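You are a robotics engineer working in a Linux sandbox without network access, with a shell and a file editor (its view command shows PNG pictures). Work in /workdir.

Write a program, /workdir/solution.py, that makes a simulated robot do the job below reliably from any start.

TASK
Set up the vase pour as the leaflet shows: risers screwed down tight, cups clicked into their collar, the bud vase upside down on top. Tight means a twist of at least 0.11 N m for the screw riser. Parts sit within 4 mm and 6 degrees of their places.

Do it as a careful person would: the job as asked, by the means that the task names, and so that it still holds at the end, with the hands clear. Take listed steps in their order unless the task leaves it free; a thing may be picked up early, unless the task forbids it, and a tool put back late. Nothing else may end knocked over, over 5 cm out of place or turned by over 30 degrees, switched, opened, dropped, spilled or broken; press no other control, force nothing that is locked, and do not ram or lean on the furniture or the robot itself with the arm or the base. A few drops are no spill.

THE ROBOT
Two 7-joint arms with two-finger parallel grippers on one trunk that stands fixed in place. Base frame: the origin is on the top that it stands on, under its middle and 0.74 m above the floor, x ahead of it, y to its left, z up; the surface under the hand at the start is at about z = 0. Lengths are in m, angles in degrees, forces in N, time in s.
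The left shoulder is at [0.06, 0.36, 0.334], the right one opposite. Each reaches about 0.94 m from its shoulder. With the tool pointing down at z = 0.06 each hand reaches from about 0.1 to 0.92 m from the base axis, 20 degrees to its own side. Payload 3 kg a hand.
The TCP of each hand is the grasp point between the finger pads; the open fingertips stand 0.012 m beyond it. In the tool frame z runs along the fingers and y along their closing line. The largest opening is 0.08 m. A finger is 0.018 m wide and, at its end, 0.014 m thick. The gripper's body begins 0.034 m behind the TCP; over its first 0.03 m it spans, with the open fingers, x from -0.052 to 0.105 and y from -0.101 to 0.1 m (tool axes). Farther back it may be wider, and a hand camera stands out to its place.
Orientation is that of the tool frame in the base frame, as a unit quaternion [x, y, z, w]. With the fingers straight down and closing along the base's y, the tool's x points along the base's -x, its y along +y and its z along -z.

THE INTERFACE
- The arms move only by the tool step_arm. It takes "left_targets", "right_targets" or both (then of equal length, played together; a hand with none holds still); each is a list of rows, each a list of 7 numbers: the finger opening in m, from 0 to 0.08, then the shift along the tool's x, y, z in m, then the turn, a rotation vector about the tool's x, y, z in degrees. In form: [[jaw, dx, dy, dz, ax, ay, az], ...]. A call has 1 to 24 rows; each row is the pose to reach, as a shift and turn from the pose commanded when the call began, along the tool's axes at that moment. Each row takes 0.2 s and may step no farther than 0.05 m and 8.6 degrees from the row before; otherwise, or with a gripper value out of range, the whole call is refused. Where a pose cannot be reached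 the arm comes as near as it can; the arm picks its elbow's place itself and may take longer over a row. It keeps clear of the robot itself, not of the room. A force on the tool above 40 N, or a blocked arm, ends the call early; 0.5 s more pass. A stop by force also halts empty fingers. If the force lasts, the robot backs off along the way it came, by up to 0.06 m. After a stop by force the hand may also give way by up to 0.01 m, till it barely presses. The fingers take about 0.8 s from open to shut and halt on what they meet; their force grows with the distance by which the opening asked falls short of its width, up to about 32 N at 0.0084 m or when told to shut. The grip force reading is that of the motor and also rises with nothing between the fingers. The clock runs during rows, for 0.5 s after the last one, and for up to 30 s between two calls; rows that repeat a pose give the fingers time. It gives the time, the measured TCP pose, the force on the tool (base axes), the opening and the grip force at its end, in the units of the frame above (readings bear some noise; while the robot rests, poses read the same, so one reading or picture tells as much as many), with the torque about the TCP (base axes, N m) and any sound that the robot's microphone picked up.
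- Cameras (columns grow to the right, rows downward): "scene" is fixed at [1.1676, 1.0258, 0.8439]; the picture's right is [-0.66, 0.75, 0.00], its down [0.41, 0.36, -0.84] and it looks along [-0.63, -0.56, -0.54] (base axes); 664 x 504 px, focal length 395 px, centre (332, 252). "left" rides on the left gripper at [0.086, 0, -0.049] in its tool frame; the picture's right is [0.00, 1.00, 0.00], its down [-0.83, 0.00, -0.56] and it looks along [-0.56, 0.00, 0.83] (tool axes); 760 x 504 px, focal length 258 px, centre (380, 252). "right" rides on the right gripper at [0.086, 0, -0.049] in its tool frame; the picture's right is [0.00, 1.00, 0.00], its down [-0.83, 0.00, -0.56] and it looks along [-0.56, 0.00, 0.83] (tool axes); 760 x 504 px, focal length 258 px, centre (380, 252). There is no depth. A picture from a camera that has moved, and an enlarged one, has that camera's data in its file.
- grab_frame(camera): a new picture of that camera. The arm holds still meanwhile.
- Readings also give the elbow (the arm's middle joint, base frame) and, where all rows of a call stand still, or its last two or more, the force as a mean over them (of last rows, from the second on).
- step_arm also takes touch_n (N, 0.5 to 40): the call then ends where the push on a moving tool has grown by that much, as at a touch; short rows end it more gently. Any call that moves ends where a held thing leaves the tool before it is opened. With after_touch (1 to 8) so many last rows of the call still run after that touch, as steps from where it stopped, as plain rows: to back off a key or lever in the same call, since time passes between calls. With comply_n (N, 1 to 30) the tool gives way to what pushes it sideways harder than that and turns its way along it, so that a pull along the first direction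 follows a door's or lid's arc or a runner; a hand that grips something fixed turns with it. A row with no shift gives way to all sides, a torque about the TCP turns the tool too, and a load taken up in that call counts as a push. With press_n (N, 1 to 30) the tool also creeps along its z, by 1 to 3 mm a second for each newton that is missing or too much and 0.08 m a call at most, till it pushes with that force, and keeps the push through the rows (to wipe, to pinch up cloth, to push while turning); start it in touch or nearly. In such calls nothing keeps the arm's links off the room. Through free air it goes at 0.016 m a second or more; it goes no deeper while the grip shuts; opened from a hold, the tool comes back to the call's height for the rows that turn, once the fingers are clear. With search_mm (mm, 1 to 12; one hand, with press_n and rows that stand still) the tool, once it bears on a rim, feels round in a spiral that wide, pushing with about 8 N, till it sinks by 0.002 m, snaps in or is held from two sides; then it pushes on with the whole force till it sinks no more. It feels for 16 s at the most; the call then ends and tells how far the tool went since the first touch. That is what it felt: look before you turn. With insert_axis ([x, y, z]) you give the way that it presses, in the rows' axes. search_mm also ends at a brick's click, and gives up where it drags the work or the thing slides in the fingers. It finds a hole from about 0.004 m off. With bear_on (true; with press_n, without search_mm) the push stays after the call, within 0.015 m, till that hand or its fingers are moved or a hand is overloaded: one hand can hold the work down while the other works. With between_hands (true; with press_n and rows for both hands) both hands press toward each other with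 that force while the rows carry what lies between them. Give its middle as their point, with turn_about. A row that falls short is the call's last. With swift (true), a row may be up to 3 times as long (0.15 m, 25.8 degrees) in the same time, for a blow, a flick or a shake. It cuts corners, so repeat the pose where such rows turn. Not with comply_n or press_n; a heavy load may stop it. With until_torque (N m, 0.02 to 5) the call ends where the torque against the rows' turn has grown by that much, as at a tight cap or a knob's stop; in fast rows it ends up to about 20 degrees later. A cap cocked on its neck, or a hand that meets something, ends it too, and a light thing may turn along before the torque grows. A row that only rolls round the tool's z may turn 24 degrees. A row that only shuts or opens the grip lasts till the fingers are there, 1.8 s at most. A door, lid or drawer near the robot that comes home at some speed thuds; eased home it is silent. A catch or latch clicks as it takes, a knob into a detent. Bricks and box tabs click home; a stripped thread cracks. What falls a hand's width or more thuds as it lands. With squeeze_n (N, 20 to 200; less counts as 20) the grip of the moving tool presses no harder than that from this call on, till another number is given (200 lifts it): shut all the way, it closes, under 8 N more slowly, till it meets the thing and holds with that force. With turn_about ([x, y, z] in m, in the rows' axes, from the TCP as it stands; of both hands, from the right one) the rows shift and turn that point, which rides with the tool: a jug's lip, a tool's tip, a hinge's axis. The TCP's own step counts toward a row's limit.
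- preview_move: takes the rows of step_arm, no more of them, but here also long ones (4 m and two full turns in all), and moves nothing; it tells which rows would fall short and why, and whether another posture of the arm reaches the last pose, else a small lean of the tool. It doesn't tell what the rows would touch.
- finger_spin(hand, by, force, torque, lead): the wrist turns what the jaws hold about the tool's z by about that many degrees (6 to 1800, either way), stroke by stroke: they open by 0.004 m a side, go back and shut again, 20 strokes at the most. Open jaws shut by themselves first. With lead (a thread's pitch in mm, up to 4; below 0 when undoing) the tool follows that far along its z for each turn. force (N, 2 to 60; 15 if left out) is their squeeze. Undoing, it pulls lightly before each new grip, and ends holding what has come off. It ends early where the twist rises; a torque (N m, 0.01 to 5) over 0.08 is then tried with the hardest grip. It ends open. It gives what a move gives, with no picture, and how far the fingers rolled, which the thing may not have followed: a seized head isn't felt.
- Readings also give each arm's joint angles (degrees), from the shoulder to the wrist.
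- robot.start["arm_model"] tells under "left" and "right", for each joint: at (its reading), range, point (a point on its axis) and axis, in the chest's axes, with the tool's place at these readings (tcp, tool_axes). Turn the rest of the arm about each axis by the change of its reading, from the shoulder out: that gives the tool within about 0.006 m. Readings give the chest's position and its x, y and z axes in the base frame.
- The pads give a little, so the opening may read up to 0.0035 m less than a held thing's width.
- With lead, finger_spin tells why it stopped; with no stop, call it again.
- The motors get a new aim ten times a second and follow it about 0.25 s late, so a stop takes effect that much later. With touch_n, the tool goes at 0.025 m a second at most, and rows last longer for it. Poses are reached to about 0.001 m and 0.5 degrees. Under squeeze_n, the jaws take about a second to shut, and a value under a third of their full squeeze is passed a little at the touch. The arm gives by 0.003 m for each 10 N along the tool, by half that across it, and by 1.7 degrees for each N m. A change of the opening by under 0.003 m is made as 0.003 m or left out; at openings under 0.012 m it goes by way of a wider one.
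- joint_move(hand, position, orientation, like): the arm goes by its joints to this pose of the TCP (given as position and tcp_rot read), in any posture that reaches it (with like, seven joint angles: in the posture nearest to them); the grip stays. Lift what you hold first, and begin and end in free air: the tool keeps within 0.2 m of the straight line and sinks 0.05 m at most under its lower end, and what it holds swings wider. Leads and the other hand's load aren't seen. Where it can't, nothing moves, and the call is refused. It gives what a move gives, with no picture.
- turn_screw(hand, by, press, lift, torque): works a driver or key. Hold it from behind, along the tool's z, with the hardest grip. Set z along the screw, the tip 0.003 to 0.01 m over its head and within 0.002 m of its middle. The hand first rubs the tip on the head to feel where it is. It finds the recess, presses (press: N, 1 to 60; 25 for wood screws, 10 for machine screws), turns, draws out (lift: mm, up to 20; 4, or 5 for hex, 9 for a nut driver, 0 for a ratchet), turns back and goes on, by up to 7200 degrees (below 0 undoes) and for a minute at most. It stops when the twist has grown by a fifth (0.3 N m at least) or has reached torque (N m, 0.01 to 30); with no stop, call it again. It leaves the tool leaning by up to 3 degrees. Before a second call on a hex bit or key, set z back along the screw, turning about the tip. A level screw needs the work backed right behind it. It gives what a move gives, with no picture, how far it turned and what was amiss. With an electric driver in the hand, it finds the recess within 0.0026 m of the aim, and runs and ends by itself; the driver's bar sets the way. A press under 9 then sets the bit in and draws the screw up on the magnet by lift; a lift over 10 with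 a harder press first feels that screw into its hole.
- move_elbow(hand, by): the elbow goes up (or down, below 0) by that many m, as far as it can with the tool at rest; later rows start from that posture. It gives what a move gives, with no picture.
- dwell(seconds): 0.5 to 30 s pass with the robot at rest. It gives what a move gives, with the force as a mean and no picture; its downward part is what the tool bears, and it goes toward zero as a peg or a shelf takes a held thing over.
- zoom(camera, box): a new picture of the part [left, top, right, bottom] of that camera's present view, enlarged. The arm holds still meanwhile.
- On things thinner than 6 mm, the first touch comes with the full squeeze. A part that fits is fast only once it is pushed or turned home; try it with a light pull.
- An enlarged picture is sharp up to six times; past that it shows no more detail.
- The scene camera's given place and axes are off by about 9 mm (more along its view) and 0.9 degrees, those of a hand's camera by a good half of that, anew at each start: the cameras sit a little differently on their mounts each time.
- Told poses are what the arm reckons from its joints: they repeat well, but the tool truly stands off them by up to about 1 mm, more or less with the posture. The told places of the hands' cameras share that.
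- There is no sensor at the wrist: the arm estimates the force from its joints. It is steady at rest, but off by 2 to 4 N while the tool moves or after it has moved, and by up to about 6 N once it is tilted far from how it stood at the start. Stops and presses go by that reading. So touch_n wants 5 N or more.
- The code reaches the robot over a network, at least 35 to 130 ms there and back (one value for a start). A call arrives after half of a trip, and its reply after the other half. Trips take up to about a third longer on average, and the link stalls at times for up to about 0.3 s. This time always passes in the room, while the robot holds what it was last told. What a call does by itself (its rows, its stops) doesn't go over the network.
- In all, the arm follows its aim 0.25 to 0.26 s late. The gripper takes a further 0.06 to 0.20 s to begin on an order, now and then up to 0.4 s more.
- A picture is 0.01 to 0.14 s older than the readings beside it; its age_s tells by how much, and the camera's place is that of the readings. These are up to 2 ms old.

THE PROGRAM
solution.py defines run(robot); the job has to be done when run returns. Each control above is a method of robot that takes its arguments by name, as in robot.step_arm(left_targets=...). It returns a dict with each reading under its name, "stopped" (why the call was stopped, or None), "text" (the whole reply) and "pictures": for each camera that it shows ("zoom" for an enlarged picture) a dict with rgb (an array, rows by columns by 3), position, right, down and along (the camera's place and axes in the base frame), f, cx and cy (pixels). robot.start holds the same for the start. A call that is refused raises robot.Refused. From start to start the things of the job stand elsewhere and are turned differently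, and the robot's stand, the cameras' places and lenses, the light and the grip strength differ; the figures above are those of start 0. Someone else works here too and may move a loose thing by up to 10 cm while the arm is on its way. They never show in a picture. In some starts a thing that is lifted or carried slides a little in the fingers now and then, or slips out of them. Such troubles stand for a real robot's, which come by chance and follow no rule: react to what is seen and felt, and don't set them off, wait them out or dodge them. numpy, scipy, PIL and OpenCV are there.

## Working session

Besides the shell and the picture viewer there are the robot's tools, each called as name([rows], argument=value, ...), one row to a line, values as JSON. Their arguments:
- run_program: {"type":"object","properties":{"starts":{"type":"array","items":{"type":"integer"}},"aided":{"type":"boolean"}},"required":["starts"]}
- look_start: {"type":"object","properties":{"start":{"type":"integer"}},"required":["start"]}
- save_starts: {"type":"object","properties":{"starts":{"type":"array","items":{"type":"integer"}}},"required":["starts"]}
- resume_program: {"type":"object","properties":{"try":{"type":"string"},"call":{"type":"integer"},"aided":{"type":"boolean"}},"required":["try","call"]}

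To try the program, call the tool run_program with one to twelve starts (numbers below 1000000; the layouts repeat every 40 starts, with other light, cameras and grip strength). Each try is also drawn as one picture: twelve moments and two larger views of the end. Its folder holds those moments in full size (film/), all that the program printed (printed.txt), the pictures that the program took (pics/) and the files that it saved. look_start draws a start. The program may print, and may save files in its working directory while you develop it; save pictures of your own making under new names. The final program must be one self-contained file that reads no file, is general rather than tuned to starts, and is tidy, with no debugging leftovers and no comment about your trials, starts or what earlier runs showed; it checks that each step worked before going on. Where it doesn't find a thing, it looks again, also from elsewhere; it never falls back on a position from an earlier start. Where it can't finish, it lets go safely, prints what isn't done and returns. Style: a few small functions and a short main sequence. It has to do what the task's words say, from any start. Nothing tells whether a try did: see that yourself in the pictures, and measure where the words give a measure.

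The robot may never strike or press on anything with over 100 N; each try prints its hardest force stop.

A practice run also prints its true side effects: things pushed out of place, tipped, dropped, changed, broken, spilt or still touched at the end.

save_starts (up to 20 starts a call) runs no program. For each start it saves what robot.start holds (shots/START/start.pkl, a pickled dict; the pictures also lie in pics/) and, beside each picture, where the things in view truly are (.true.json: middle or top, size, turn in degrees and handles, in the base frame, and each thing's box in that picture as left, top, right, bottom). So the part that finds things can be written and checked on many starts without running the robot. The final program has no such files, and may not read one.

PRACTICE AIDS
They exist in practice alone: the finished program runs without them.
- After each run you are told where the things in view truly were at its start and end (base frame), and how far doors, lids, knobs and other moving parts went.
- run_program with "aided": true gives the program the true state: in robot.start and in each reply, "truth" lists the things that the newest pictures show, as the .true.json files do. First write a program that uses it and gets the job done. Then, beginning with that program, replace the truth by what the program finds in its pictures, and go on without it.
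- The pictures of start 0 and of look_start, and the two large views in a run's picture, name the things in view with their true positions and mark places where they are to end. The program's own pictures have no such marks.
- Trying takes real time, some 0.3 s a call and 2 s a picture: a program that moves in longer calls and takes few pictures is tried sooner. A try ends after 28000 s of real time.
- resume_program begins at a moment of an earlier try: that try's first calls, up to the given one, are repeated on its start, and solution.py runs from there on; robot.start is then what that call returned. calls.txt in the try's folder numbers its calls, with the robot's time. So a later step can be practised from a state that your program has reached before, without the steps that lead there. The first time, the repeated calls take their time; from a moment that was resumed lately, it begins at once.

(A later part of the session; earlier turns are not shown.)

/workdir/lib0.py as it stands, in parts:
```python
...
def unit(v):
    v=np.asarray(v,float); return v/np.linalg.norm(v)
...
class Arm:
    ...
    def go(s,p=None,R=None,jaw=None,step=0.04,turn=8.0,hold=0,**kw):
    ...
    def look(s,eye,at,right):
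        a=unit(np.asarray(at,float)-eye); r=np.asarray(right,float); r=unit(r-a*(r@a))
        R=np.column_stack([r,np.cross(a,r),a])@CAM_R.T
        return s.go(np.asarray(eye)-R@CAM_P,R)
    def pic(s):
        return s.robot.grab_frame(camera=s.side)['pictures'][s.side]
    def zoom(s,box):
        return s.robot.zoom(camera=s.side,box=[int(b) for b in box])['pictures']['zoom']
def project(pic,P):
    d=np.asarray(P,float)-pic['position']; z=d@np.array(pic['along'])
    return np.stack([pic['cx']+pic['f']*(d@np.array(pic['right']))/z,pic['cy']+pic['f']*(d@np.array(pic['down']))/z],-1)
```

run_program(starts=[0,1,2], aided=true)

```text
start 0: the program ran to its end; ended at 9 s after 9 calls; force stops 0; side effects: none; picture: runs/003_start0/film.png
truly, at the start (base frame, m): drip pan middle [0.529, 0.01, 0.014], turned -153.0 degrees; white canvas middle [0.583, 0.303, 0.045], turned 88.0 degrees; pocket level middle [0.6, -0.212, 0.023], turned -173.0 degrees; wide cup middle [0.395, 0.333, 0.047], turned -55.0 degrees; bud vase middle [0.377, 0.509, 0.027], turned -168.0 degrees; screw riser middle [0.679, -0.376, 0.026], turned -74.0 degrees; screw riser middle [0.662, -0.277, 0.026], turned 133.0 degrees; screw riser middle [0.571, -0.392, 0.026], turned 23.0 degrees; screw riser middle [0.591, -0.274, 0.026], turned 149.0 degrees; cup collar middle [0.472, -0.364, 0.022], turned 97.0 degrees; slim cup middle [0.511, -0.241, 0.026], turned 176.0 degrees; parts board middle [0.54, -0.295, 0.005], turned 97.0 degrees; parts board middle [0.533, 0.305, 0.025], turned 88.0 degrees; paint-stained t-shirt middle [0.29, -0.535, 0.054], its own corners (two of the hem, then the upper outer ends) [[0.269, -0.629, 0.002], [0.273, -0.592, 0.001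], [0.368, -0.634, 0.021], [0.306, -0.63, 0.002]], the middle of its top edge [0.289, -0.486, 0.099], 12% lying open
truly, at the end (base frame, m): drip pan middle [0.529, 0.01, 0.014], turned -153.0 degrees; white canvas middle [0.583, 0.303, 0.045], turned 88.0 degrees; pocket level middle [0.6, -0.212, 0.023], turned -173.0 degrees; wide cup middle [0.395, 0.333, 0.047], turned -55.0 degrees; bud vase middle [0.377, 0.509, 0.027], turned -168.0 degrees; screw riser middle [0.679, -0.376, 0.026], turned -74.0 degrees; screw riser middle [0.662, -0.277, 0.026], turned 133.0 degrees; screw riser middle [0.571, -0.392, 0.026], turned 23.0 degrees; screw riser middle [0.591, -0.274, 0.026], turned 149.0 degrees; cup collar middle [0.472, -0.364, 0.022], turned 97.0 degrees; slim cup middle [0.511, -0.241, 0.026], turned 176.0 degrees; parts board middle [0.54, -0.295, 0.005], turned 97.0 degrees; leaflet middle [0.262, 0.038, 0.133], turned 83.0 degrees; parts board middle [0.533, 0.305, 0.025], turned 88.0 degrees; paint-stained t-shirt middle [0.29, -0.535, 0.054], its own corners (two of the hem, then the upper outer ends) [[0.269, -0.629, 0.002], [0.273, -0.592, 0.001], [0.368, -0.634, 0.021], [0.306, -0.63, 0.002]], the middle of its top edge [0.289, -0.486, 0.099], 12% lying open
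angles: [8.0, -13.0, 6.4, 140.6, 1.8, 52.3, 13.1]
right_elbow: [0.0679, -0.3499, 0.6599]
left joints allow a turn about the tool's z of: [320.0, 0.0]
chest position: [-0.0001, -0.0001, 0.3342]
chest axes: [[1.0, 0.0, 0.0], [0.0, 1.0, 0.0], [0.0, 0.0, 1.0]]
stopped stopped in row 8 (left hand): the arm was blocked; the commanded pose is now the measured one [0.4963 0.0733 0.3262] [0.45 0.05 0.3 ]
clock: 8.0
left_position: [0.4963, 0.0733, 0.3262]
left_tcp_rot: [0.925, -0.381, 0.008, -0.004]
left_force: [0.4, 0.5, -0.2]
left_wrist_torque: [0.24, -0.14, -0.32]
left_width: 0.0802
left_finger_force: 0.1
left_joint angles: [102.5, 94.8, -118.0, 117.6, 81.0, 115.9, 119.2]
left_elbow: [0.062, 0.0341, 0.3461]
left hand out of reach, approached as far as the arm can: row 7 (row 7: joint 2, 7 at its end (1 is at the shoulder); short by 0.012 m and 8.0 degrees)
right_position: [0.498, -0.2466, 0.284]
right_tcp_rot: [0.0, 1.0, 0.0, 0.001]
right_force: [-0.1, -0.3, -0.3]
right_wrist_torque: [-0.04, 0.01, -0.01]
right_width: 0.0802
right_finger_force: 0.0
right_joint angles: [8.0, -13.0, 6.4, 140.6, 1.8, 52.3, 13.1]
right_elbow: [0.0679, -0.3499, 0.6599]
left joints allow a turn about the tool's z of: [360.0, 0.0]
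the left upper arm leant on something, up to 15 N
chest position: [-0.0001, -0.0001, 0.3342]
chest axes: [[1.0, 0.0, 0.0], [0.0, 1.0, 0.0], [0.0, 0.0, 1.0]]
stops so far: 1
stopped in row 8 (left hand): the arm was blocked; the commanded pose is now the measured one
stopped None [0.4948 0.0745 0.3261] [0.40106887 0.03       0.27310353]
clock: 8.8
left_position: [0.4948, 0.0745, 0.3261]
left_tcp_rot: [0.925, -0.381, 0.008, -0.004]
left_force: [0.6, 0.1, -0.4]
left_wrist_torque: [0.11, 0.05, -0.2]
left_width: 0.0802
left_finger_force: 0.1
left_joint angles: [100.5, 98.7, -120.2, 117.8, 83.6, 119.8, 118.5]
left_elbow: [0.0719, 0.0338, 0.3269]
left hand out of reach, approached as far as the arm can: row 1 (row 1: joint 2, 7 at its end (1 is at the shoulder); short by 0.016 m and 8.0 degrees)
right_position: [0.4978, -0.2465, 0.284]
right_tcp_rot: [0.0, 1.0, 0.0, 0.001]
right_force: [-0.1, -0.2, -0.3]
right_wrist_torque: [-0.04, 0.02, -0.01]
right_width: 0.0802
right_finger_force: 0.0
right_joint angles: [8.0, -13.0, 6.4, 140.6, 1.8, 52.2, 13.1]
right_elbow: [0.0679, -0.3499, 0.6599]
left joints allow a turn about the tool's z of: [330.0, 0.0]
chest position: [-0.0001, -0.0001, 0.3342]
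chest axes: [[1.0, 0.0, 0.0], [0.0, 1.0, 0.0], [0.0, 0.0, 1.0]]
stops so far: 1

start 1: the program ran to its end; ended at 8 s after 9 calls; force stops 0; side effects: none; picture: runs/003_start1/film.png
truly, at the start (base frame, m): drip pan middle [0.457, 0.027, 0.014], turned -167.0 degrees; white canvas middle [0.497, 0.344, 0.045], turned 88.0 degrees; pocket level middle [0.532, -0.183, 0.023], turned -169.0 degrees; wide cup middle [0.356, 0.268, 0.047], turned -174.0 degrees; bud vase middle [0.334, 0.379, 0.061], turned 11.0 degrees; screw riser middle [0.592, -0.302, 0.026], turned 114.0 degrees; screw riser middle [0.585, -0.244, 0.032], turned 101.0 degrees; screw riser middle [0.526, -0.332, 0.032], turned 101.0 degrees; screw riser middle [0.418, -0.185, 0.026], turned 2.0 degrees; cup collar middle [0.454, -0.391, 0.021], turned -75.0 degrees; slim cup middle [0.438, -0.266, 0.026], turned 77.0 degrees; parts board middle [0.478, -0.27, 0.005], turned 101.0 degrees; parts board middle [0.447, 0.346, 0.025], turned 88.0 degrees; leaflet middle [0.163, -0.047, 0.133], turned 88.0 degrees; paint-stained t-shirt middle [0.24, -0.535, 0.054], its own corners (two of the hem, then the upper outer ends) [[0.219, -0.629, 0.002], [0.223, -0.592, 0.001], [0.318, -0.634, 0.021], [0.256, -0.63, 0.002]], the middle of its top edge [0.239, -0.486, 0.099], 12% lying open
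truly, at the end (base frame, m): drip pan middle [0.457, 0.027, 0.014], turned -167.0 degrees; white canvas middle [0.497, 0.344, 0.045], turned 88.0 degrees; pocket level middle [0.532, -0.183, 0.023], turned -169.0 degrees; wide cup middle [0.356, 0.268, 0.047], turned -174.0 degrees; bud vase middle [0.334, 0.379, 0.061], turned 11.0 degrees; screw riser middle [0.592, -0.302, 0.026], turned 114.0 degrees; screw riser middle [0.585, -0.244, 0.032], turned 101.0 degrees; screw riser middle [0.526, -0.332, 0.032], turned 101.0 degrees; screw riser middle [0.418, -0.185, 0.026], turned 2.0 degrees; cup collar middle [0.454, -0.391, 0.021], turned -75.0 degrees; slim cup middle [0.438, -0.266, 0.026], turned 77.0 degrees; parts board middle [0.478, -0.27, 0.005], turned 101.0 degrees; leaflet middle [0.199, -0.048, 0.133], turned 88.0 degrees; parts board middle [0.447, 0.346, 0.025], turned 88.0 degrees; paint-stained t-shirt middle [0.24, -0.535, 0.054], its own corners (two of the hem, then the upper outer ends) [[0.219, -0.629, 0.002], [0.223, -0.592, 0.001], [0.318, -0.634, 0.021], [0.256, -0.63, 0.002]], the middle of its top edge [0.239, -0.486, 0.099], 12% lying open
ft_position: [0.4978, 0.0755, 0.3264]
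left_tcp_rot: [0.923, -0.384, 0.008, -0.001]
left_force: [0.2, -0.2, -0.6]
left_wrist_torque: [0.01, 0.01, 0.07]
left_width: 0.08
left_finger_force: 0.0
left_joint angles: [-76.1, -91.3, 63.8, 117.8, 78.9, 112.8, 119.0]
left_elbow: [0.0561, 0.0351, 0.3628]
left hand out of reach, approached as far as the arm can: row 7 (row 7: joint 2, 7 at its end (1 is at the shoulder); short by 0.012 m and 8.0 degrees)
right_position: [0.5018, -0.2575, 0.2884]
right_tcp_rot: [0.0, 1.0, 0.0, 0.0]
right_force: [-0.5, -1.9, -0.7]
right_wrist_torque: [0.18, -0.01, -0.01]
right_width: 0.08
right_finger_force: 0.0
right_joint angles: [6.9, -13.1, 6.1, 140.0, 1.7, 53.1, 11.8]
right_elbow: [0.067, -0.3501, 0.66]
left joints allow a turn about the tool's z of: [360.0, 0.0]
the left upper arm leant on something, up to 39 N
chest position: [-0.0, 0.0001, 0.334]
chest axes: [[1.0, -0.0001, 0.0], [0.0001, 1.0, 0.0], [0.0, 0.0, 1.0]]
head pan, tilt: [9.9, 55.8]
stops so far: 1
stopped in row 8 (left hand): the arm was blocked (upper arm on something outside); the commanded pose is now the measured one
stopped stopped in row 2 (left hand): the arm was blocked (upper arm on something outside); the commanded pose is now the measured one [0.4964 0.0741 0.3291] [0.40106887 0.03       0.27310353]
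clock: 7.7
left_position: [0.4964, 0.0741, 0.3291]
left_tcp_rot: [0.923, -0.384, 0.007, 0.005]
left_force: [-0.2, -1.2, 0.5]
left_wrist_torque: [0.19, 0.17, 0.0]
left_width: 0.08
left_finger_force: 0.1
left_joint angles: [-77.2, -92.7, 62.6, 117.5, 80.2, 115.2, 118.9]
left_elbow: [0.0611, 0.0339, 0.3569]
left hand out of reach, approached as far as the arm can: row 1 (row 1: joint 2, 7 at its end (1 is at the shoulder); short by 0.014 m and 7.0 degrees)
right_position: [0.5018, -0.2573, 0.2884]
right_tcp_rot: [0.0, 1.0, 0.0, 0.0]
right_force: [-0.6, -1.7, -0.8]
right_wrist_torque: [0.17, 0.0, 0.0]
right_width: 0.08
right_finger_force: 0.1
right_joint angles: [6.9, -13.1, 6.1, 140.0, 1.7, 53.1, 11.8]
right_elbow: [0.067, -0.3501, 0.66]
left joints allow a turn about the tool's z of: [360.0, 0.0]
the left upper arm leant on something, up to 37 N
chest position: [-0.0, 0.0001, 0.334]
chest axes: [[1.0, 0.0, 0.0], [0.0, 1.0, 0.0], [0.0, 0.0, 1.0]]
head pan, tilt: [9.9, 55.8]
hardest press of base, trunk or arm so far: 32 N
stops so far: 2
stopped in row 2 (left hand): the arm was blocked (upper arm on something outside); the commanded pose is now the measured one

start 2: the program ran to its end; ended at 8 s after 9 calls; force stops 0; side effects: none; picture: runs/003_start2/film.png
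truly, at the start (base frame, m): drip pan middle [0.572, 0.057, 0.014], turned 4.0 degrees; white canvas middle [0.634, 0.35, 0.045], turned 89.0 degrees; pocket level middle [0.626, -0.174, 0.023], turned 77.0 degrees; wide cup middle [0.485, 0.415, 0.047], turned -171.0 degrees; bud vase middle [0.369, 0.304, 0.052], turned -143.0 degrees; screw riser middle [0.694, -0.245, 0.026], turned -149.0 degrees; screw riser middle [0.699, -0.173, 0.026], turned -135.0 degrees; screw riser middle [0.636, -0.279, 0.032], turned 95.0 degrees; screw riser middle [0.524, -0.317, 0.026], turned 95.0 degrees; cup collar middle [0.535, -0.243, 0.022], turned 6.0 degrees; slim cup middle [0.511, -0.18, 0.067], turned 95.0 degrees; parts board middle [0.584, 0.351, 0.025], turned 89.0 degrees; parts board middle [0.595, -0.213, 0.005], turned 95.0 degrees; paint-stained t-shirt middle [0.34, -0.485, 0.054], its own corners (two of the hem, then the upper outer ends) [[0.319, -0.579, 0.002], [0.323, -0.542, 0.001], [0.418, -0.583, 0.021], [0.356, -0.58, 0.002]], the middle of its top edge [0.339, -0.436, 0.099], 12% lying open; leaflet middle [0.258, 0.022, 0.133], turned 101.0 degrees
truly, at the end (base frame, m): drip pan middle [0.572, 0.057, 0.014], turned 4.0 degrees; white canvas middle [0.634, 0.35, 0.045], turned 89.0 degrees; pocket level middle [0.626, -0.174, 0.023], turned 77.0 degrees; wide cup middle [0.485, 0.415, 0.047], turned -171.0 degrees; bud vase middle [0.369, 0.304, 0.052], turned -143.0 degrees; screw riser middle [0.694, -0.245, 0.026], turned -149.0 degrees; screw riser middle [0.699, -0.173, 0.026], turned -135.0 degrees; screw riser middle [0.636, -0.279, 0.032], turned 95.0 degrees; screw riser middle [0.524, -0.317, 0.026], turned 95.0 degrees; cup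 collar middle [0.535, -0.243, 0.022], turned 6.0 degrees; slim cup middle [0.511, -0.18, 0.067], turned 95.0 degrees; parts board middle [0.595, -0.213, 0.005], turned 95.0 degrees; leaflet middle [0.258, 0.022, 0.133], turned 101.0 degrees; paint-stained t-shirt middle [0.34, -0.485, 0.054], its own corners (two of the hem, then the upper outer ends) [[0.319, -0.579, 0.002], [0.323, -0.542, 0.001], [0.418, -0.583, 0.021], [0.356, -0.58, 0.002]], the middle of its top edge [0.339, -0.436, 0.099], 12% lying open; parts board middle [0.584, 0.351, 0.025], turned 89.0 degrees
t_joint angles: [14.2, 0.5, 13.9, 115.4, -0.4, 64.2, 118.2]
left_elbow: [0.1349, 0.3201, 0.6489]
right_position: [0.4705, -0.281, 0.3011]
right_tcp_rot: [-0.001, 1.0, 0.0, 0.0]
right_force: [0.3, 0.1, -0.1]
right_wrist_torque: [0.01, 0.03, 0.0]
right_width: 0.08
right_finger_force: 0.0
right_joint angles: [5.0, -20.5, 5.7, 145.1, 2.4, 55.4, 8.9]
right_elbow: [0.0259, -0.355, 0.659]
left joints allow a turn about the tool's z of: [320.0, 0.0]
chest position: [0.0, 0.0003, 0.3342]
chest axes: [[1.0, 0.0, 0.0], [0.0, 1.0, 0.0], [0.0, 0.0, 1.0]]
stopped None [0.4953 0.0736 0.3229] [0.45 0.05 0.3 ]
clock: 6.7
left_position: [0.4953, 0.0736, 0.3229]
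left_tcp_rot: [0.925, -0.379, 0.001, 0.0]
left_force: [2.1, 3.6, -0.1]
left_wrist_torque: [-0.43, 0.33, 0.0]
left_width: 0.08
left_finger_force: 0.0
left_joint angles: [-80.1, -98.9, 59.9, 117.3, 84.1, 120.7, 118.8]
left_elbow: [0.075, 0.0341, 0.3259]
left hand out of reach, approached as far as the arm can: row 7 (row 7: joint 2, 7 at its end (1 is at the shoulder); short by 0.012 m and 8.0 degrees)
right_position: [0.4705, -0.2812, 0.3011]
right_tcp_rot: [-0.001, 1.0, 0.0, 0.0]
right_force: [-0.5, -1.0, 1.0]
right_wrist_torque: [0.22, 0.08, 0.02]
right_width: 0.08
right_finger_force: 0.1
right_joint angles: [5.0, -20.5, 5.7, 145.1, 2.4, 55.4, 8.9]
right_elbow: [0.0259, -0.355, 0.659]
left joints allow a turn about the tool's z of: [330.0, 0.0]
chest position: [0.0, 0.0003, 0.3342]
chest axes: [[1.0, -0.0001, 0.0], [0.0001, 1.0, 0.0], [0.0, 0.0, 1.0]]
stopped None [0.4944 0.0739 0.3229] [0.40106887 0.03       0.27310353]
clock: 7.6
left_position: [0.4944, 0.0739, 0.3229]
left_tcp_rot: [0.925, -0.379, -0.004, 0.001]
left_force: [1.8, 2.1, -0.4]
left_wrist_torque: [-0.18, 0.3, -0.03]
left_width: 0.08
left_finger_force: 0.1
left_joint angles: [-80.1, -98.6, 60.0, 117.1, 83.6, 121.0, 118.7]
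left_elbow: [0.0762, 0.0339, 0.3281]
left hand out of reach, approached as far as the arm can: row 1 (row 1: joint 2, 7 at its end (1 is at the shoulder); short by 0.016 m and 8.0 degrees)
right_position: [0.4705, -0.281, 0.301]
right_tcp_rot: [-0.001, 1.0, 0.0, 0.0]
right_force: [-0.6, -0.9, 1.0]
right_wrist_torque: [0.21, 0.07, 0.02]
right_width: 0.08
right_finger_force: 0.1
right_joint angles: [5.0, -20.5, 5.7, 145.1, 2.4, 55.4, 8.9]
right_elbow: [0.0259, -0.355, 0.659]
left joints allow a turn about the tool's z of: [330.0, 0.0]
chest position: [0.0, 0.0003, 0.3342]
chest axes: [[1.0, 0.0, 0.0], [0.0, 1.0, 0.0], [0.0, 0.0, 1.0]]
```

```bash
cd /workdir; cat >> lib0.py <<'E'
class Kin:
    def __init__(s,start,side):
        m=start['arm_model'][side]; c=np.array(start['chest position']); A=np.array(start['chest axes']).T
        s.q0=np.radians(m['at']); s.lim=np.radians(m['range'])
        s.pt=np.array(m['point'])@A.T+c; s.ax=np.array([unit(a) for a in m['axis']])@A.T
        s.p0=A@m['tcp']+c; s.R0=Rot.from_matrix(A@np.array(m['tool_axes']).T).as_matrix()
    def fk(s,q):
        R=np.eye(3); t=np.zeros(3); P=[]; Z=[]
        Rs=Rot.from_rotvec(s.ax*(q-s.q0)[:,None]).as_matrix()
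        for i in range(7):
            P.append(R@s.pt[i]+t); Z.append(R@s.ax[i])
            t=t+R@(s.pt[i]-Rs[i]@s.pt[i]); R=R@Rs[i]
        return R@s.p0+t,R@s.R0,np.array(P),np.array(Z)
    def ik(s,q,p,R,W=np.ones(7)):
        q=q.copy()
        for it in range(20):
            a,B,P,Z=s.fk(q)
            e=np.r_[p-a,Rot.from_matrix(R@B.T).as_rotvec()]
            if np.linalg.norm(e)<1e-5: break
            J=np.vstack([np.cross(Z,a-P).T,Z.T])
            q+=W*(J.T@np.linalg.solve((J*W)@J.T+1e-5*np.eye(6),e))
        return q
    def path(s,q,p,R):
        p0,R0=s.fk(q)[:2]; rv=Rot.from_matrix(R0.T@R).as_rotvec()
        n=max(1,int(max(np.linalg.norm(p-p0)/0.02,np.linalg.norm(rv)/0.07)))
        for i in range(1,n+1): q=s.ik(q,p0+(p-p0)*i/n,R0@Rot.from_rotvec(rv*i/n).as_matrix())
        return q
def tool(yaw=0,pitch=0,roll=0):
    return Rot.from_euler('ZYX',[yaw,pitch,roll],degrees=True).as_matrix()@np.diag([-1.,1,-1])
E
cat > t.py <<'E'
from lib0 import *
np.set_printoptions(precision=1,suppress=True)
st=pickle.load(open('shots/0/start.pkl','rb'))
K=Kin(st,'left')
q=K.path(K.q0,np.array([0.5662,0.0075,0.3124]),Rot.from_quat([0,0.985,0,-0.172]).as_matrix()); print(np.degrees(q))
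q=K.path(K.q0,np.array([0.42,0.03,0.2]),tool(0,80)); print(np.degrees(q),tool(0,80))
q=K.path(K.q0,np.array([0.42,0.03,0.2]),tool(0,70)); print(np.degrees(q),tool(0,70))
E
python3 t.py
```

```text
[23.1 24.1 10.4 86.8  6.5 86.2 31.8]
[ 18.1  44.7  12.6  87.6  28.7 119.7  29.8] [[-0.2  0.  -1. ]
 [ 0.   1.   0. ]
 [ 1.   0.  -0.2]]
[ 19.1  38.3  12.2  93.5  25.6 111.   28. ] [[-0.3  0.  -0.9]
 [ 0.   1.   0. ]
 [ 0.9  0.  -0.3]]
```

```bash
cd /workdir; cat lib0.py > solution.py; cat >> solution.py <<'E'
def run(robot):
    L=Arm(robot,'left'); Rr=Arm(robot,'right')
    L.go([0.6,0.05,0.3],tool(0,70))
    p=L.pic()
    t=[t for t in robot.grab_frame(camera='left')['truth']['things'] if t['name']=='leaflet'][0] if isinstance(L.r['truth'],dict) else [t for t in robot.grab_frame(camera='left')['truth'] if t['name']=='leaflet'][0]
    c=np.array(t['centre']); yaw=t['yaw']-90
    n=np.array([np.cos(np.radians(yaw)),np.sin(np.radians(yaw)),0])
    s=np.array([-n[1],n[0],0])
    face=c+n*0.05
    R=tool(yaw,100)
    eye=face+n*0.27+[0,0,0.14]
    L.look(eye,face,s)
    p=L.pic()
    L.zoom([190,125,570,377])
    for b in ([200,140,390,266],[370,140,560,266],[200,250,390,376],[370,250,560,376]):
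        L.zoom(b)
E
```

```text
(no output)
```

run_program(starts=[0,1,2,3], aided=true)

```text
start 0: the program crashed; ended at 3 s after 3 calls; force stops 0; side effects: none; picture: runs/004_start0/film.png
truly, at the start (base frame, m): drip pan middle [0.529, 0.01, 0.014], turned -153.0 degrees; white canvas middle [0.583, 0.303, 0.045], turned 88.0 degrees; pocket level middle [0.6, -0.212, 0.023], turned -173.0 degrees; wide cup middle [0.395, 0.333, 0.047], turned -55.0 degrees; bud vase middle [0.377, 0.509, 0.027], turned -168.0 degrees; screw riser middle [0.679, -0.376, 0.026], turned -74.0 degrees; screw riser middle [0.662, -0.277, 0.026], turned 133.0 degrees; screw riser middle [0.571, -0.392, 0.026], turned 23.0 degrees; screw riser middle [0.591, -0.274, 0.026], turned 149.0 degrees; cup collar middle [0.472, -0.364, 0.022], turned 97.0 degrees; slim cup middle [0.511, -0.241, 0.026], turned 176.0 degrees; parts board middle [0.54, -0.295, 0.005], turned 97.0 degrees; parts board middle [0.533, 0.305, 0.025], turned 88.0 degrees; paint-stained t-shirt middle [0.29, -0.535, 0.054], its own corners (two of the hem, then the upper outer ends) [[0.269, -0.629, 0.002], [0.273, -0.592, 0.001], [0.368, -0.634, 0.021], [0.306, -0.63, 0.002]], the middle of its top edge [0.289, -0.486, 0.099], 12% lying open
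truly, at the end (base frame, m): drip pan middle [0.529, 0.01, 0.014], turned -153.0 degrees; white canvas middle [0.583, 0.303, 0.045], turned 88.0 degrees; pocket level middle [0.6, -0.212, 0.023], turned -173.0 degrees; wide cup middle [0.395, 0.333, 0.047], turned -55.0 degrees; bud vase middle [0.377, 0.509, 0.027], turned -168.0 degrees; screw riser middle [0.679, -0.376, 0.026], turned -74.0 degrees; screw riser middle [0.662, -0.277, 0.026], turned 133.0 degrees; screw riser middle [0.571, -0.392, 0.026], turned 23.0 degrees; screw riser middle [0.591, -0.274, 0.026], turned 149.0 degrees; cup collar middle [0.472, -0.364, 0.022], turned 97.0 degrees; slim cup middle [0.511, -0.241, 0.026], turned 176.0 degrees; parts board middle [0.54, -0.295, 0.005], turned 97.0 degrees; parts board middle [0.533, 0.305, 0.025], turned 88.0 degrees; paint-stained t-shirt middle [0.29, -0.535, 0.054], its own corners (two of the hem, then the upper outer ends) [[0.269, -0.629, 0.002], [0.273, -0.592, 0.001], [0.368, -0.634, 0.021], [0.306, -0.63, 0.002]], the middle of its top edge [0.289, -0.486, 0.099], 12% lying open
stopped None [0.5922 0.0715 0.302 ] [0.6  0.05 0.3 ]
Traceback (most recent call last):
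  File "solution.py", line 74, in run
    t=[t for t in robot.grab_frame(camera='left')['truth']['things'] if t['name']=='leaflet'][0] if isinstance(L.r['truth'],dict) else [t for t in robot.grab_frame(camera='left')['truth'] if t['name']=='leaflet'][0]
                                                                                                                                       ~~~~~~~~~~~~~~~~~~~~~~~~~~~~~~~~~~~~~~~~~~~~~~~~~~~~~~~~~~~~~~~~~~~~~~~~~~~~~^^^
IndexError: list index out of range

start 1: the program ran to its end; ended at 5 s after 10 calls; force stops 0; side effects: none; picture: runs/004_start1/film.png
truly, at the start (base frame, m): drip pan middle [0.457, 0.027, 0.014], turned -167.0 degrees; white canvas middle [0.497, 0.344, 0.045], turned 88.0 degrees; pocket level middle [0.532, -0.183, 0.023], turned -169.0 degrees; wide cup middle [0.356, 0.268, 0.047], turned -174.0 degrees; bud vase middle [0.334, 0.379, 0.061], turned 11.0 degrees; screw riser middle [0.592, -0.302, 0.026], turned 114.0 degrees; screw riser middle [0.585, -0.244, 0.032], turned 101.0 degrees; screw riser middle [0.526, -0.332, 0.032], turned 101.0 degrees; screw riser middle [0.418, -0.185, 0.026], turned 2.0 degrees; cup collar middle [0.454, -0.391, 0.021], turned -75.0 degrees; slim cup middle [0.438, -0.266, 0.026], turned 77.0 degrees; parts board middle [0.478, -0.27, 0.005], turned 101.0 degrees; parts board middle [0.447, 0.346, 0.025], turned 88.0 degrees; leaflet middle [0.163, -0.047, 0.133], turned 88.0 degrees; paint-stained t-shirt middle [0.24, -0.535, 0.054], its own corners (two of the hem, then the upper outer ends) [[0.219, -0.629, 0.002], [0.223, -0.592, 0.001], [0.318, -0.634, 0.021], [0.256, -0.63, 0.002]], the middle of its top edge [0.239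, -0.486, 0.099], 12% lying open
truly, at the end (base frame, m): drip pan middle [0.457, 0.027, 0.014], turned -167.0 degrees; white canvas middle [0.497, 0.344, 0.045], turned 88.0 degrees; pocket level middle [0.532, -0.183, 0.023], turned -169.0 degrees; wide cup middle [0.356, 0.268, 0.047], turned -174.0 degrees; bud vase middle [0.334, 0.379, 0.061], turned 11.0 degrees; screw riser middle [0.592, -0.302, 0.026], turned 114.0 degrees; screw riser middle [0.585, -0.244, 0.032], turned 101.0 degrees; screw riser middle [0.526, -0.332, 0.032], turned 101.0 degrees; screw riser middle [0.418, -0.185, 0.026], turned 2.0 degrees; cup collar middle [0.454, -0.391, 0.021], turned -75.0 degrees; slim cup middle [0.438, -0.266, 0.026], turned 77.0 degrees; leaflet middle [0.163, -0.047, 0.133], turned 88.0 degrees; parts board middle [0.478, -0.27, 0.005], turned 101.0 degrees; parts board middle [0.447, 0.346, 0.025], turned 88.0 degrees; paint-stained t-shirt middle [0.24, -0.535, 0.054], its own corners (two of the hem, then the upper outer ends) [[0.219, -0.629, 0.002], [0.223, -0.592, 0.001], [0.318, -0.634, 0.021], [0.256, -0.63, 0.002]], the middle of its top edge [0.239, -0.486, 0.099], 12% lying open
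stopped None [0.6079 0.0949 0.3018] [0.6  0.05 0.3 ]

start 2: the program ran to its end; ended at 4 s after 10 calls; force stops 0; side effects: none; picture: runs/004_start2/film.png
truly, at the start (base frame, m): drip pan middle [0.572, 0.057, 0.014], turned 4.0 degrees; white canvas middle [0.634, 0.35, 0.045], turned 89.0 degrees; pocket level middle [0.626, -0.174, 0.023], turned 77.0 degrees; wide cup middle [0.485, 0.415, 0.047], turned -171.0 degrees; bud vase middle [0.369, 0.304, 0.052], turned -143.0 degrees; screw riser middle [0.694, -0.245, 0.026], turned -149.0 degrees; screw riser middle [0.699, -0.173, 0.026], turned -135.0 degrees; screw riser middle [0.636, -0.279, 0.032], turned 95.0 degrees; screw riser middle [0.524, -0.317, 0.026], turned 95.0 degrees; cup collar middle [0.535, -0.243, 0.022], turned 6.0 degrees; slim cup middle [0.511, -0.18, 0.067], turned 95.0 degrees; parts board middle [0.584, 0.351, 0.025], turned 89.0 degrees; parts board middle [0.595, -0.213, 0.005], turned 95.0 degrees; paint-stained t-shirt middle [0.34, -0.485, 0.054], its own corners (two of the hem, then the upper outer ends) [[0.319, -0.579, 0.002], [0.323, -0.542, 0.001], [0.418, -0.583, 0.021], [0.356, -0.58, 0.002]], the middle of its top edge [0.339, -0.436, 0.099], 12% lying open; leaflet middle [0.258, 0.022, 0.133], turned 101.0 degrees
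truly, at the end (base frame, m): drip pan middle [0.572, 0.057, 0.014], turned 4.0 degrees; white canvas middle [0.634, 0.35, 0.045], turned 89.0 degrees; pocket level middle [0.626, -0.174, 0.023], turned 77.0 degrees; wide cup middle [0.485, 0.415, 0.047], turned -171.0 degrees; bud vase middle [0.369, 0.304, 0.052], turned -143.0 degrees; screw riser middle [0.694, -0.245, 0.026], turned -149.0 degrees; screw riser middle [0.699, -0.173, 0.026], turned -135.0 degrees; screw riser middle [0.636, -0.279, 0.032], turned 95.0 degrees; screw riser middle [0.524, -0.317, 0.026], turned 95.0 degrees; cup collar middle [0.535, -0.243, 0.022], turned 6.0 degrees; slim cup middle [0.511, -0.18, 0.067], turned 95.0 degrees; leaflet middle [0.258, 0.022, 0.133], turned 101.0 degrees; parts board middle [0.595, -0.213, 0.005], turned 95.0 degrees; parts board middle [0.584, 0.351, 0.025], turned 89.0 degrees; paint-stained t-shirt middle [0.34, -0.485, 0.054], its own corners (two of the hem, then the upper outer ends) [[0.319, -0.579, 0.002], [0.323, -0.542, 0.001], [0.418, -0.583, 0.021], [0.356, -0.58, 0.002]], the middle of its top edge [0.339, -0.436, 0.099], 12% lying open
stopped None [0.5872 0.0746 0.2972] [0.6  0.05 0.3 ]

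start 3: the program ran to its end; ended at 4 s after 10 calls; force stops 0; side effects: none; picture: runs/004_start3/film.png
truly, at the start (base frame, m): drip pan middle [0.56, 0.06, 0.014], turned 90.0 degrees; white canvas middle [0.625, 0.354, 0.045], turned 89.0 degrees; pocket level middle [0.703, -0.217, 0.023], turned 128.0 degrees; wide cup middle [0.458, 0.293, 0.047], turned 174.0 degrees; bud vase middle [0.332, 0.343, 0.028], turned -166.0 degrees; screw riser middle [0.648, -0.109, 0.021], turned 173.0 degrees; screw riser middle [0.562, -0.228, 0.026], turned 45.0 degrees; screw riser middle [0.624, -0.244, 0.026], turned -103.0 degrees; screw riser middle [0.7, -0.315, 0.026], turned 8.0 degrees; cup collar middle [0.534, -0.309, 0.022], turned 96.0 degrees; slim cup middle [0.55, -0.143, 0.026], turned 47.0 degrees; parts board middle [0.575, 0.355, 0.025], turned 89.0 degrees; parts board middle [0.601, -0.241, 0.005], turned 96.0 degrees; leaflet middle [0.267, -0.043, 0.133], turned 80.0 degrees; paint-stained t-shirt middle [0.34, -0.485, 0.054], its own corners (two of the hem, then the upper outer ends) [[0.319, -0.579, 0.002], [0.323, -0.542, 0.001], [0.418, -0.583, 0.021], [0.356, -0.58, 0.002]], the middle of its top edge [0.339, -0.436, 0.099], 12% lying open
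truly, at the end (base frame, m): drip pan middle [0.56, 0.06, 0.014], turned 90.0 degrees; white canvas middle [0.625, 0.354, 0.045], turned 89.0 degrees; pocket level middle [0.703, -0.217, 0.023], turned 128.0 degrees; wide cup middle [0.458, 0.293, 0.047], turned 174.0 degrees; bud vase middle [0.332, 0.343, 0.028], turned -166.0 degrees; screw riser middle [0.648, -0.109, 0.021], turned 173.0 degrees; screw riser middle [0.562, -0.228, 0.026], turned 45.0 degrees; screw riser middle [0.624, -0.244, 0.026], turned -103.0 degrees; screw riser middle [0.7, -0.315, 0.026], turned 8.0 degrees; cup collar middle [0.534, -0.309, 0.022], turned 96.0 degrees; slim cup middle [0.55, -0.143, 0.026], turned 47.0 degrees; parts board middle [0.601, -0.241, 0.005], turned 96.0 degrees; leaflet middle [0.267, -0.043, 0.133], turned 80.0 degrees; parts board middle [0.575, 0.355, 0.025], turned 89.0 degrees; paint-stained t-shirt middle [0.34, -0.485, 0.054], its own corners (two of the hem, then the upper outer ends) [[0.319, -0.579, 0.002], [0.323, -0.542, 0.001], [0.418, -0.583, 0.021], [0.356, -0.58, 0.002]], the middle of its top edge [0.339, -0.436, 0.099], 12% lying open
stopped None [0.5894 0.0654 0.2883] [0.6  0.05 0.3 ]
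stopped None [0.5881 0.0637 0.2873] [ 0.52416972 -0.08834596  0.19342523]
```

```bash
cd /workdir; ls runs/004_start1/pics runs/004_start2/pics; python3 -c "
from PIL import Image
import glob
W=Image.new('RGB',(1520,1008))
W.paste(Image.open('runs/004_start1/pics/006_zoom.png'),(0,0))
W.paste(Image.open('runs/004_start2/pics/006_zoom.png'),(760,0))
W.paste(Image.open('runs/004_start1/pics/005_left.png'),(0,504))
W.paste(Image.open('runs/004_start2/pics/005_left.png'),(760,504))
W.save('m.png')"
```

```text
runs/004_start1/pics:
000_left.json
000_left.png
000_right.json
000_right.png
000_scene.json
000_scene.png
002_left.json
002_left.png
003_left.json
003_left.png
005_left.json
005_left.png
006_zoom.json
006_zoom.png
007_zoom.json
007_zoom.png
008_zoom.json
008_zoom.png
009_zoom.json
009_zoom.png
010_zoom.json
010_zoom.png

runs/004_start2/pics:
000_left.json
000_left.png
000_right.json
000_right.png
000_scene.json
000_scene.png
002_left.json
002_left.png
003_left.json
003_left.png
005_left.json
005_left.png
006_zoom.json
006_zoom.png
007_zoom.json
007_zoom.png
008_zoom.json
008_zoom.png
009_zoom.json
009_zoom.png
010_zoom.json
010_zoom.png
```

View /workdir/m.png

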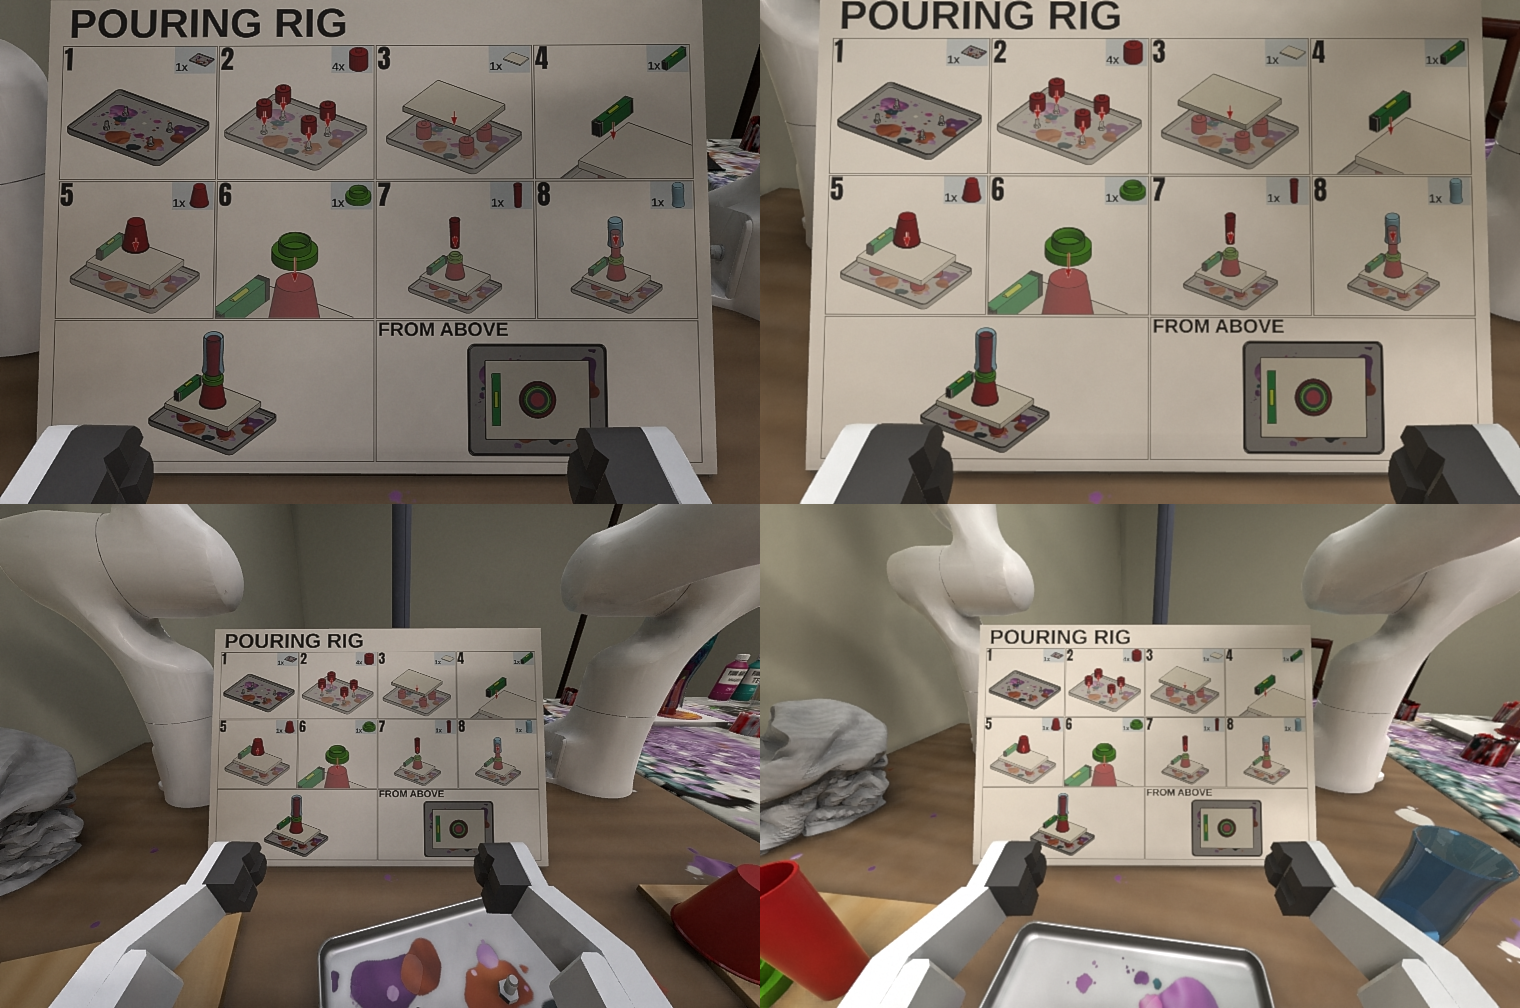

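```bash
cd /workdir; cat lib0.py > solution.py; cat >> solution.py <<'E'
def run(robot):
    L=Arm(robot,'left'); Rr=Arm(robot,'right')
    Rr.go([0.45,-0.4,0.3],tool(0,20))
    L.go([0.55,0.05,0.3],tool(0,70))
    c=np.array([0.258,0.022,0.133]); yaw=11
    n=np.array([np.cos(np.radians(yaw)),np.sin(np.radians(yaw)),0])
    s=np.array([-n[1],n[0],0])
    face=c+n*0.05
    eye=face+n*0.27+[0,0,0.14]
    L.look(eye,face,s)
    def z(P,w):
        u=project(p,P); L.zoom([u[0]-w,u[1]-w*504/760,u[0]+w,u[1]+w*504/760])
    p=L.pic()
    for b in ([403,282,530,366],[230,282,357,366],[215,145,342,229],[300,145,427,229],[420,145,547,229],[215,210,342,294],[310,210,437,294],[420,210,547,294]):
        L.zoom(b)
    f2=face+s*0.1+n*0.03+[0,0,-0.08]
    L.look(f2+n*0.15+[0,0,0.12],f2,s)
    p=L.pic()
    L.zoom([290,192,470,312])
    L.go([0.55,0.2,0.3],tool(0,70))
    # canvas board from the side
    L.go([0.58,0.35,0.25],tool(0,34)); L.pic()
    L.go([0.66,0.36,0.15],tool(0,10)); L.pic()
    L.go([0.42,0.36,0.25],tool(0,0)); p=L.pic(); z([0.634,0.35,0.03],100)
    L.go([0.6,0.3,0.25],tool(0,60)); p=L.pic(); z([0.369,0.304,0.05],70); z([0.485,0.415,0.047],70)
    Rr.go([0.6,-0.25,0.2],tool(0,30)); p=Rr.pic()
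    for P in ([0.636,-0.279,0.032],[0.524,-0.317,0.026],[0.694,-0.245,0.026],[0.535,-0.243,0.022],[0.511,-0.18,0.067]):
        u=project(p,P); Rr.zoom([u[0]-63,u[1]-42,u[0]+63,u[1]+42])
    L.go([0.5,0.4,0.3],tool(0,30))
    Rr.go([0.55,0.057,0.25],tool(0,30))
    Rr.go([0.55,0.057,0.12],tool(0,30)); p=Rr.pic()
    Rr.zoom([230,150,530,350])
E
```

```text
(no output)
```

run_program(starts=[2], aided=true)

```text
start 2: the program ran to its end; ended at 26 s after 39 calls; force stops 0; side effects: none; picture: runs/005_start2/film.png
truly, at the start (base frame, m): drip pan middle [0.572, 0.057, 0.014], turned 4.0 degrees; white canvas middle [0.634, 0.35, 0.045], turned 89.0 degrees; pocket level middle [0.626, -0.174, 0.023], turned 77.0 degrees; wide cup middle [0.485, 0.415, 0.047], turned -171.0 degrees; bud vase middle [0.369, 0.304, 0.052], turned -143.0 degrees; screw riser middle [0.694, -0.245, 0.026], turned -149.0 degrees; screw riser middle [0.699, -0.173, 0.026], turned -135.0 degrees; screw riser middle [0.636, -0.279, 0.032], turned 95.0 degrees; screw riser middle [0.524, -0.317, 0.026], turned 95.0 degrees; cup collar middle [0.535, -0.243, 0.022], turned 6.0 degrees; slim cup middle [0.511, -0.18, 0.067], turned 95.0 degrees; parts board middle [0.584, 0.351, 0.025], turned 89.0 degrees; parts board middle [0.595, -0.213, 0.005], turned 95.0 degrees; paint-stained t-shirt middle [0.34, -0.485, 0.054], its own corners (two of the hem, then the upper outer ends) [[0.319, -0.579, 0.002], [0.323, -0.542, 0.001], [0.418, -0.583, 0.021], [0.356, -0.58, 0.002]], the middle of its top edge [0.339, -0.436, 0.099], 12% lying open; leaflet middle [0.258, 0.022, 0.133], turned 101.0 degrees
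truly, at the end (base frame, m): drip pan middle [0.572, 0.057, 0.014], turned 4.0 degrees; white canvas middle [0.634, 0.35, 0.045], turned 89.0 degrees; pocket level middle [0.626, -0.174, 0.023], turned 77.0 degrees; wide cup middle [0.485, 0.415, 0.047], turned -171.0 degrees; bud vase middle [0.369, 0.304, 0.052], turned -143.0 degrees; screw riser middle [0.694, -0.245, 0.026], turned -149.0 degrees; screw riser middle [0.699, -0.173, 0.026], turned -135.0 degrees; screw riser middle [0.636, -0.279, 0.032], turned 95.0 degrees; screw riser middle [0.524, -0.317, 0.026], turned 95.0 degrees; cup collar middle [0.535, -0.243, 0.022], turned 6.0 degrees; slim cup middle [0.511, -0.18, 0.067], turned 95.0 degrees; leaflet middle [0.258, 0.022, 0.133], turned 101.0 degrees; parts board middle [0.595, -0.213, 0.005], turned 95.0 degrees; parts board middle [0.584, 0.351, 0.025], turned 89.0 degrees
```

```bash
cd /workdir; cat > mont.py <<'E'
import sys,glob
from PIL import Image, ImageDraw
# usage: mont.py dir cols scale ids...
d,cols,sc=sys.argv[1],int(sys.argv[2]),float(sys.argv[3])
fs=[]
for i in sys.argv[4:]:
    fs+=sorted(glob.glob(f'{d}/pics/{int(i):03d}_*.png')) if i.isdigit() else sorted(glob.glob(f'{d}/{i}'))
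w,h=int(760*sc),int(504*sc)
W=Image.new('RGB',(w*cols,h*((len(fs)+cols-1)//cols)))
for k,f in enumerate(fs):
    im=Image.open(f).convert('RGB'); im.thumbnail((w,h),Image.LANCZOS) if sc<=1 else None
    ImageDraw.Draw(im).text((2,2),f.split('/')[-1],fill=(255,255,0))
    W.paste(im,((k%cols)*w,(k//cols)*h))
W.save('/workdir/m.png')
E
ls runs/005_start2/pics/*.png | xargs -n1 basename | tr '\n' ' '; python3 mont.py runs/005_start2 2 1 5 6 7 8 12 15
```

```text
000_left.png 000_right.png 000_scene.png 005_left.png 006_zoom.png 007_zoom.png 008_zoom.png 009_zoom.png 010_zoom.png 011_zoom.png 012_zoom.png 013_zoom.png 015_left.png 016_zoom.png 020_left.png 022_left.png 024_left.png 025_zoom.png 028_left.png 029_zoom.png 030_zoom.png 032_right.png 033_zoom.png 034_zoom.png 035_zoom.png 036_zoom.png 037_zoom.png 042_right.png 043_zoom.png 
```

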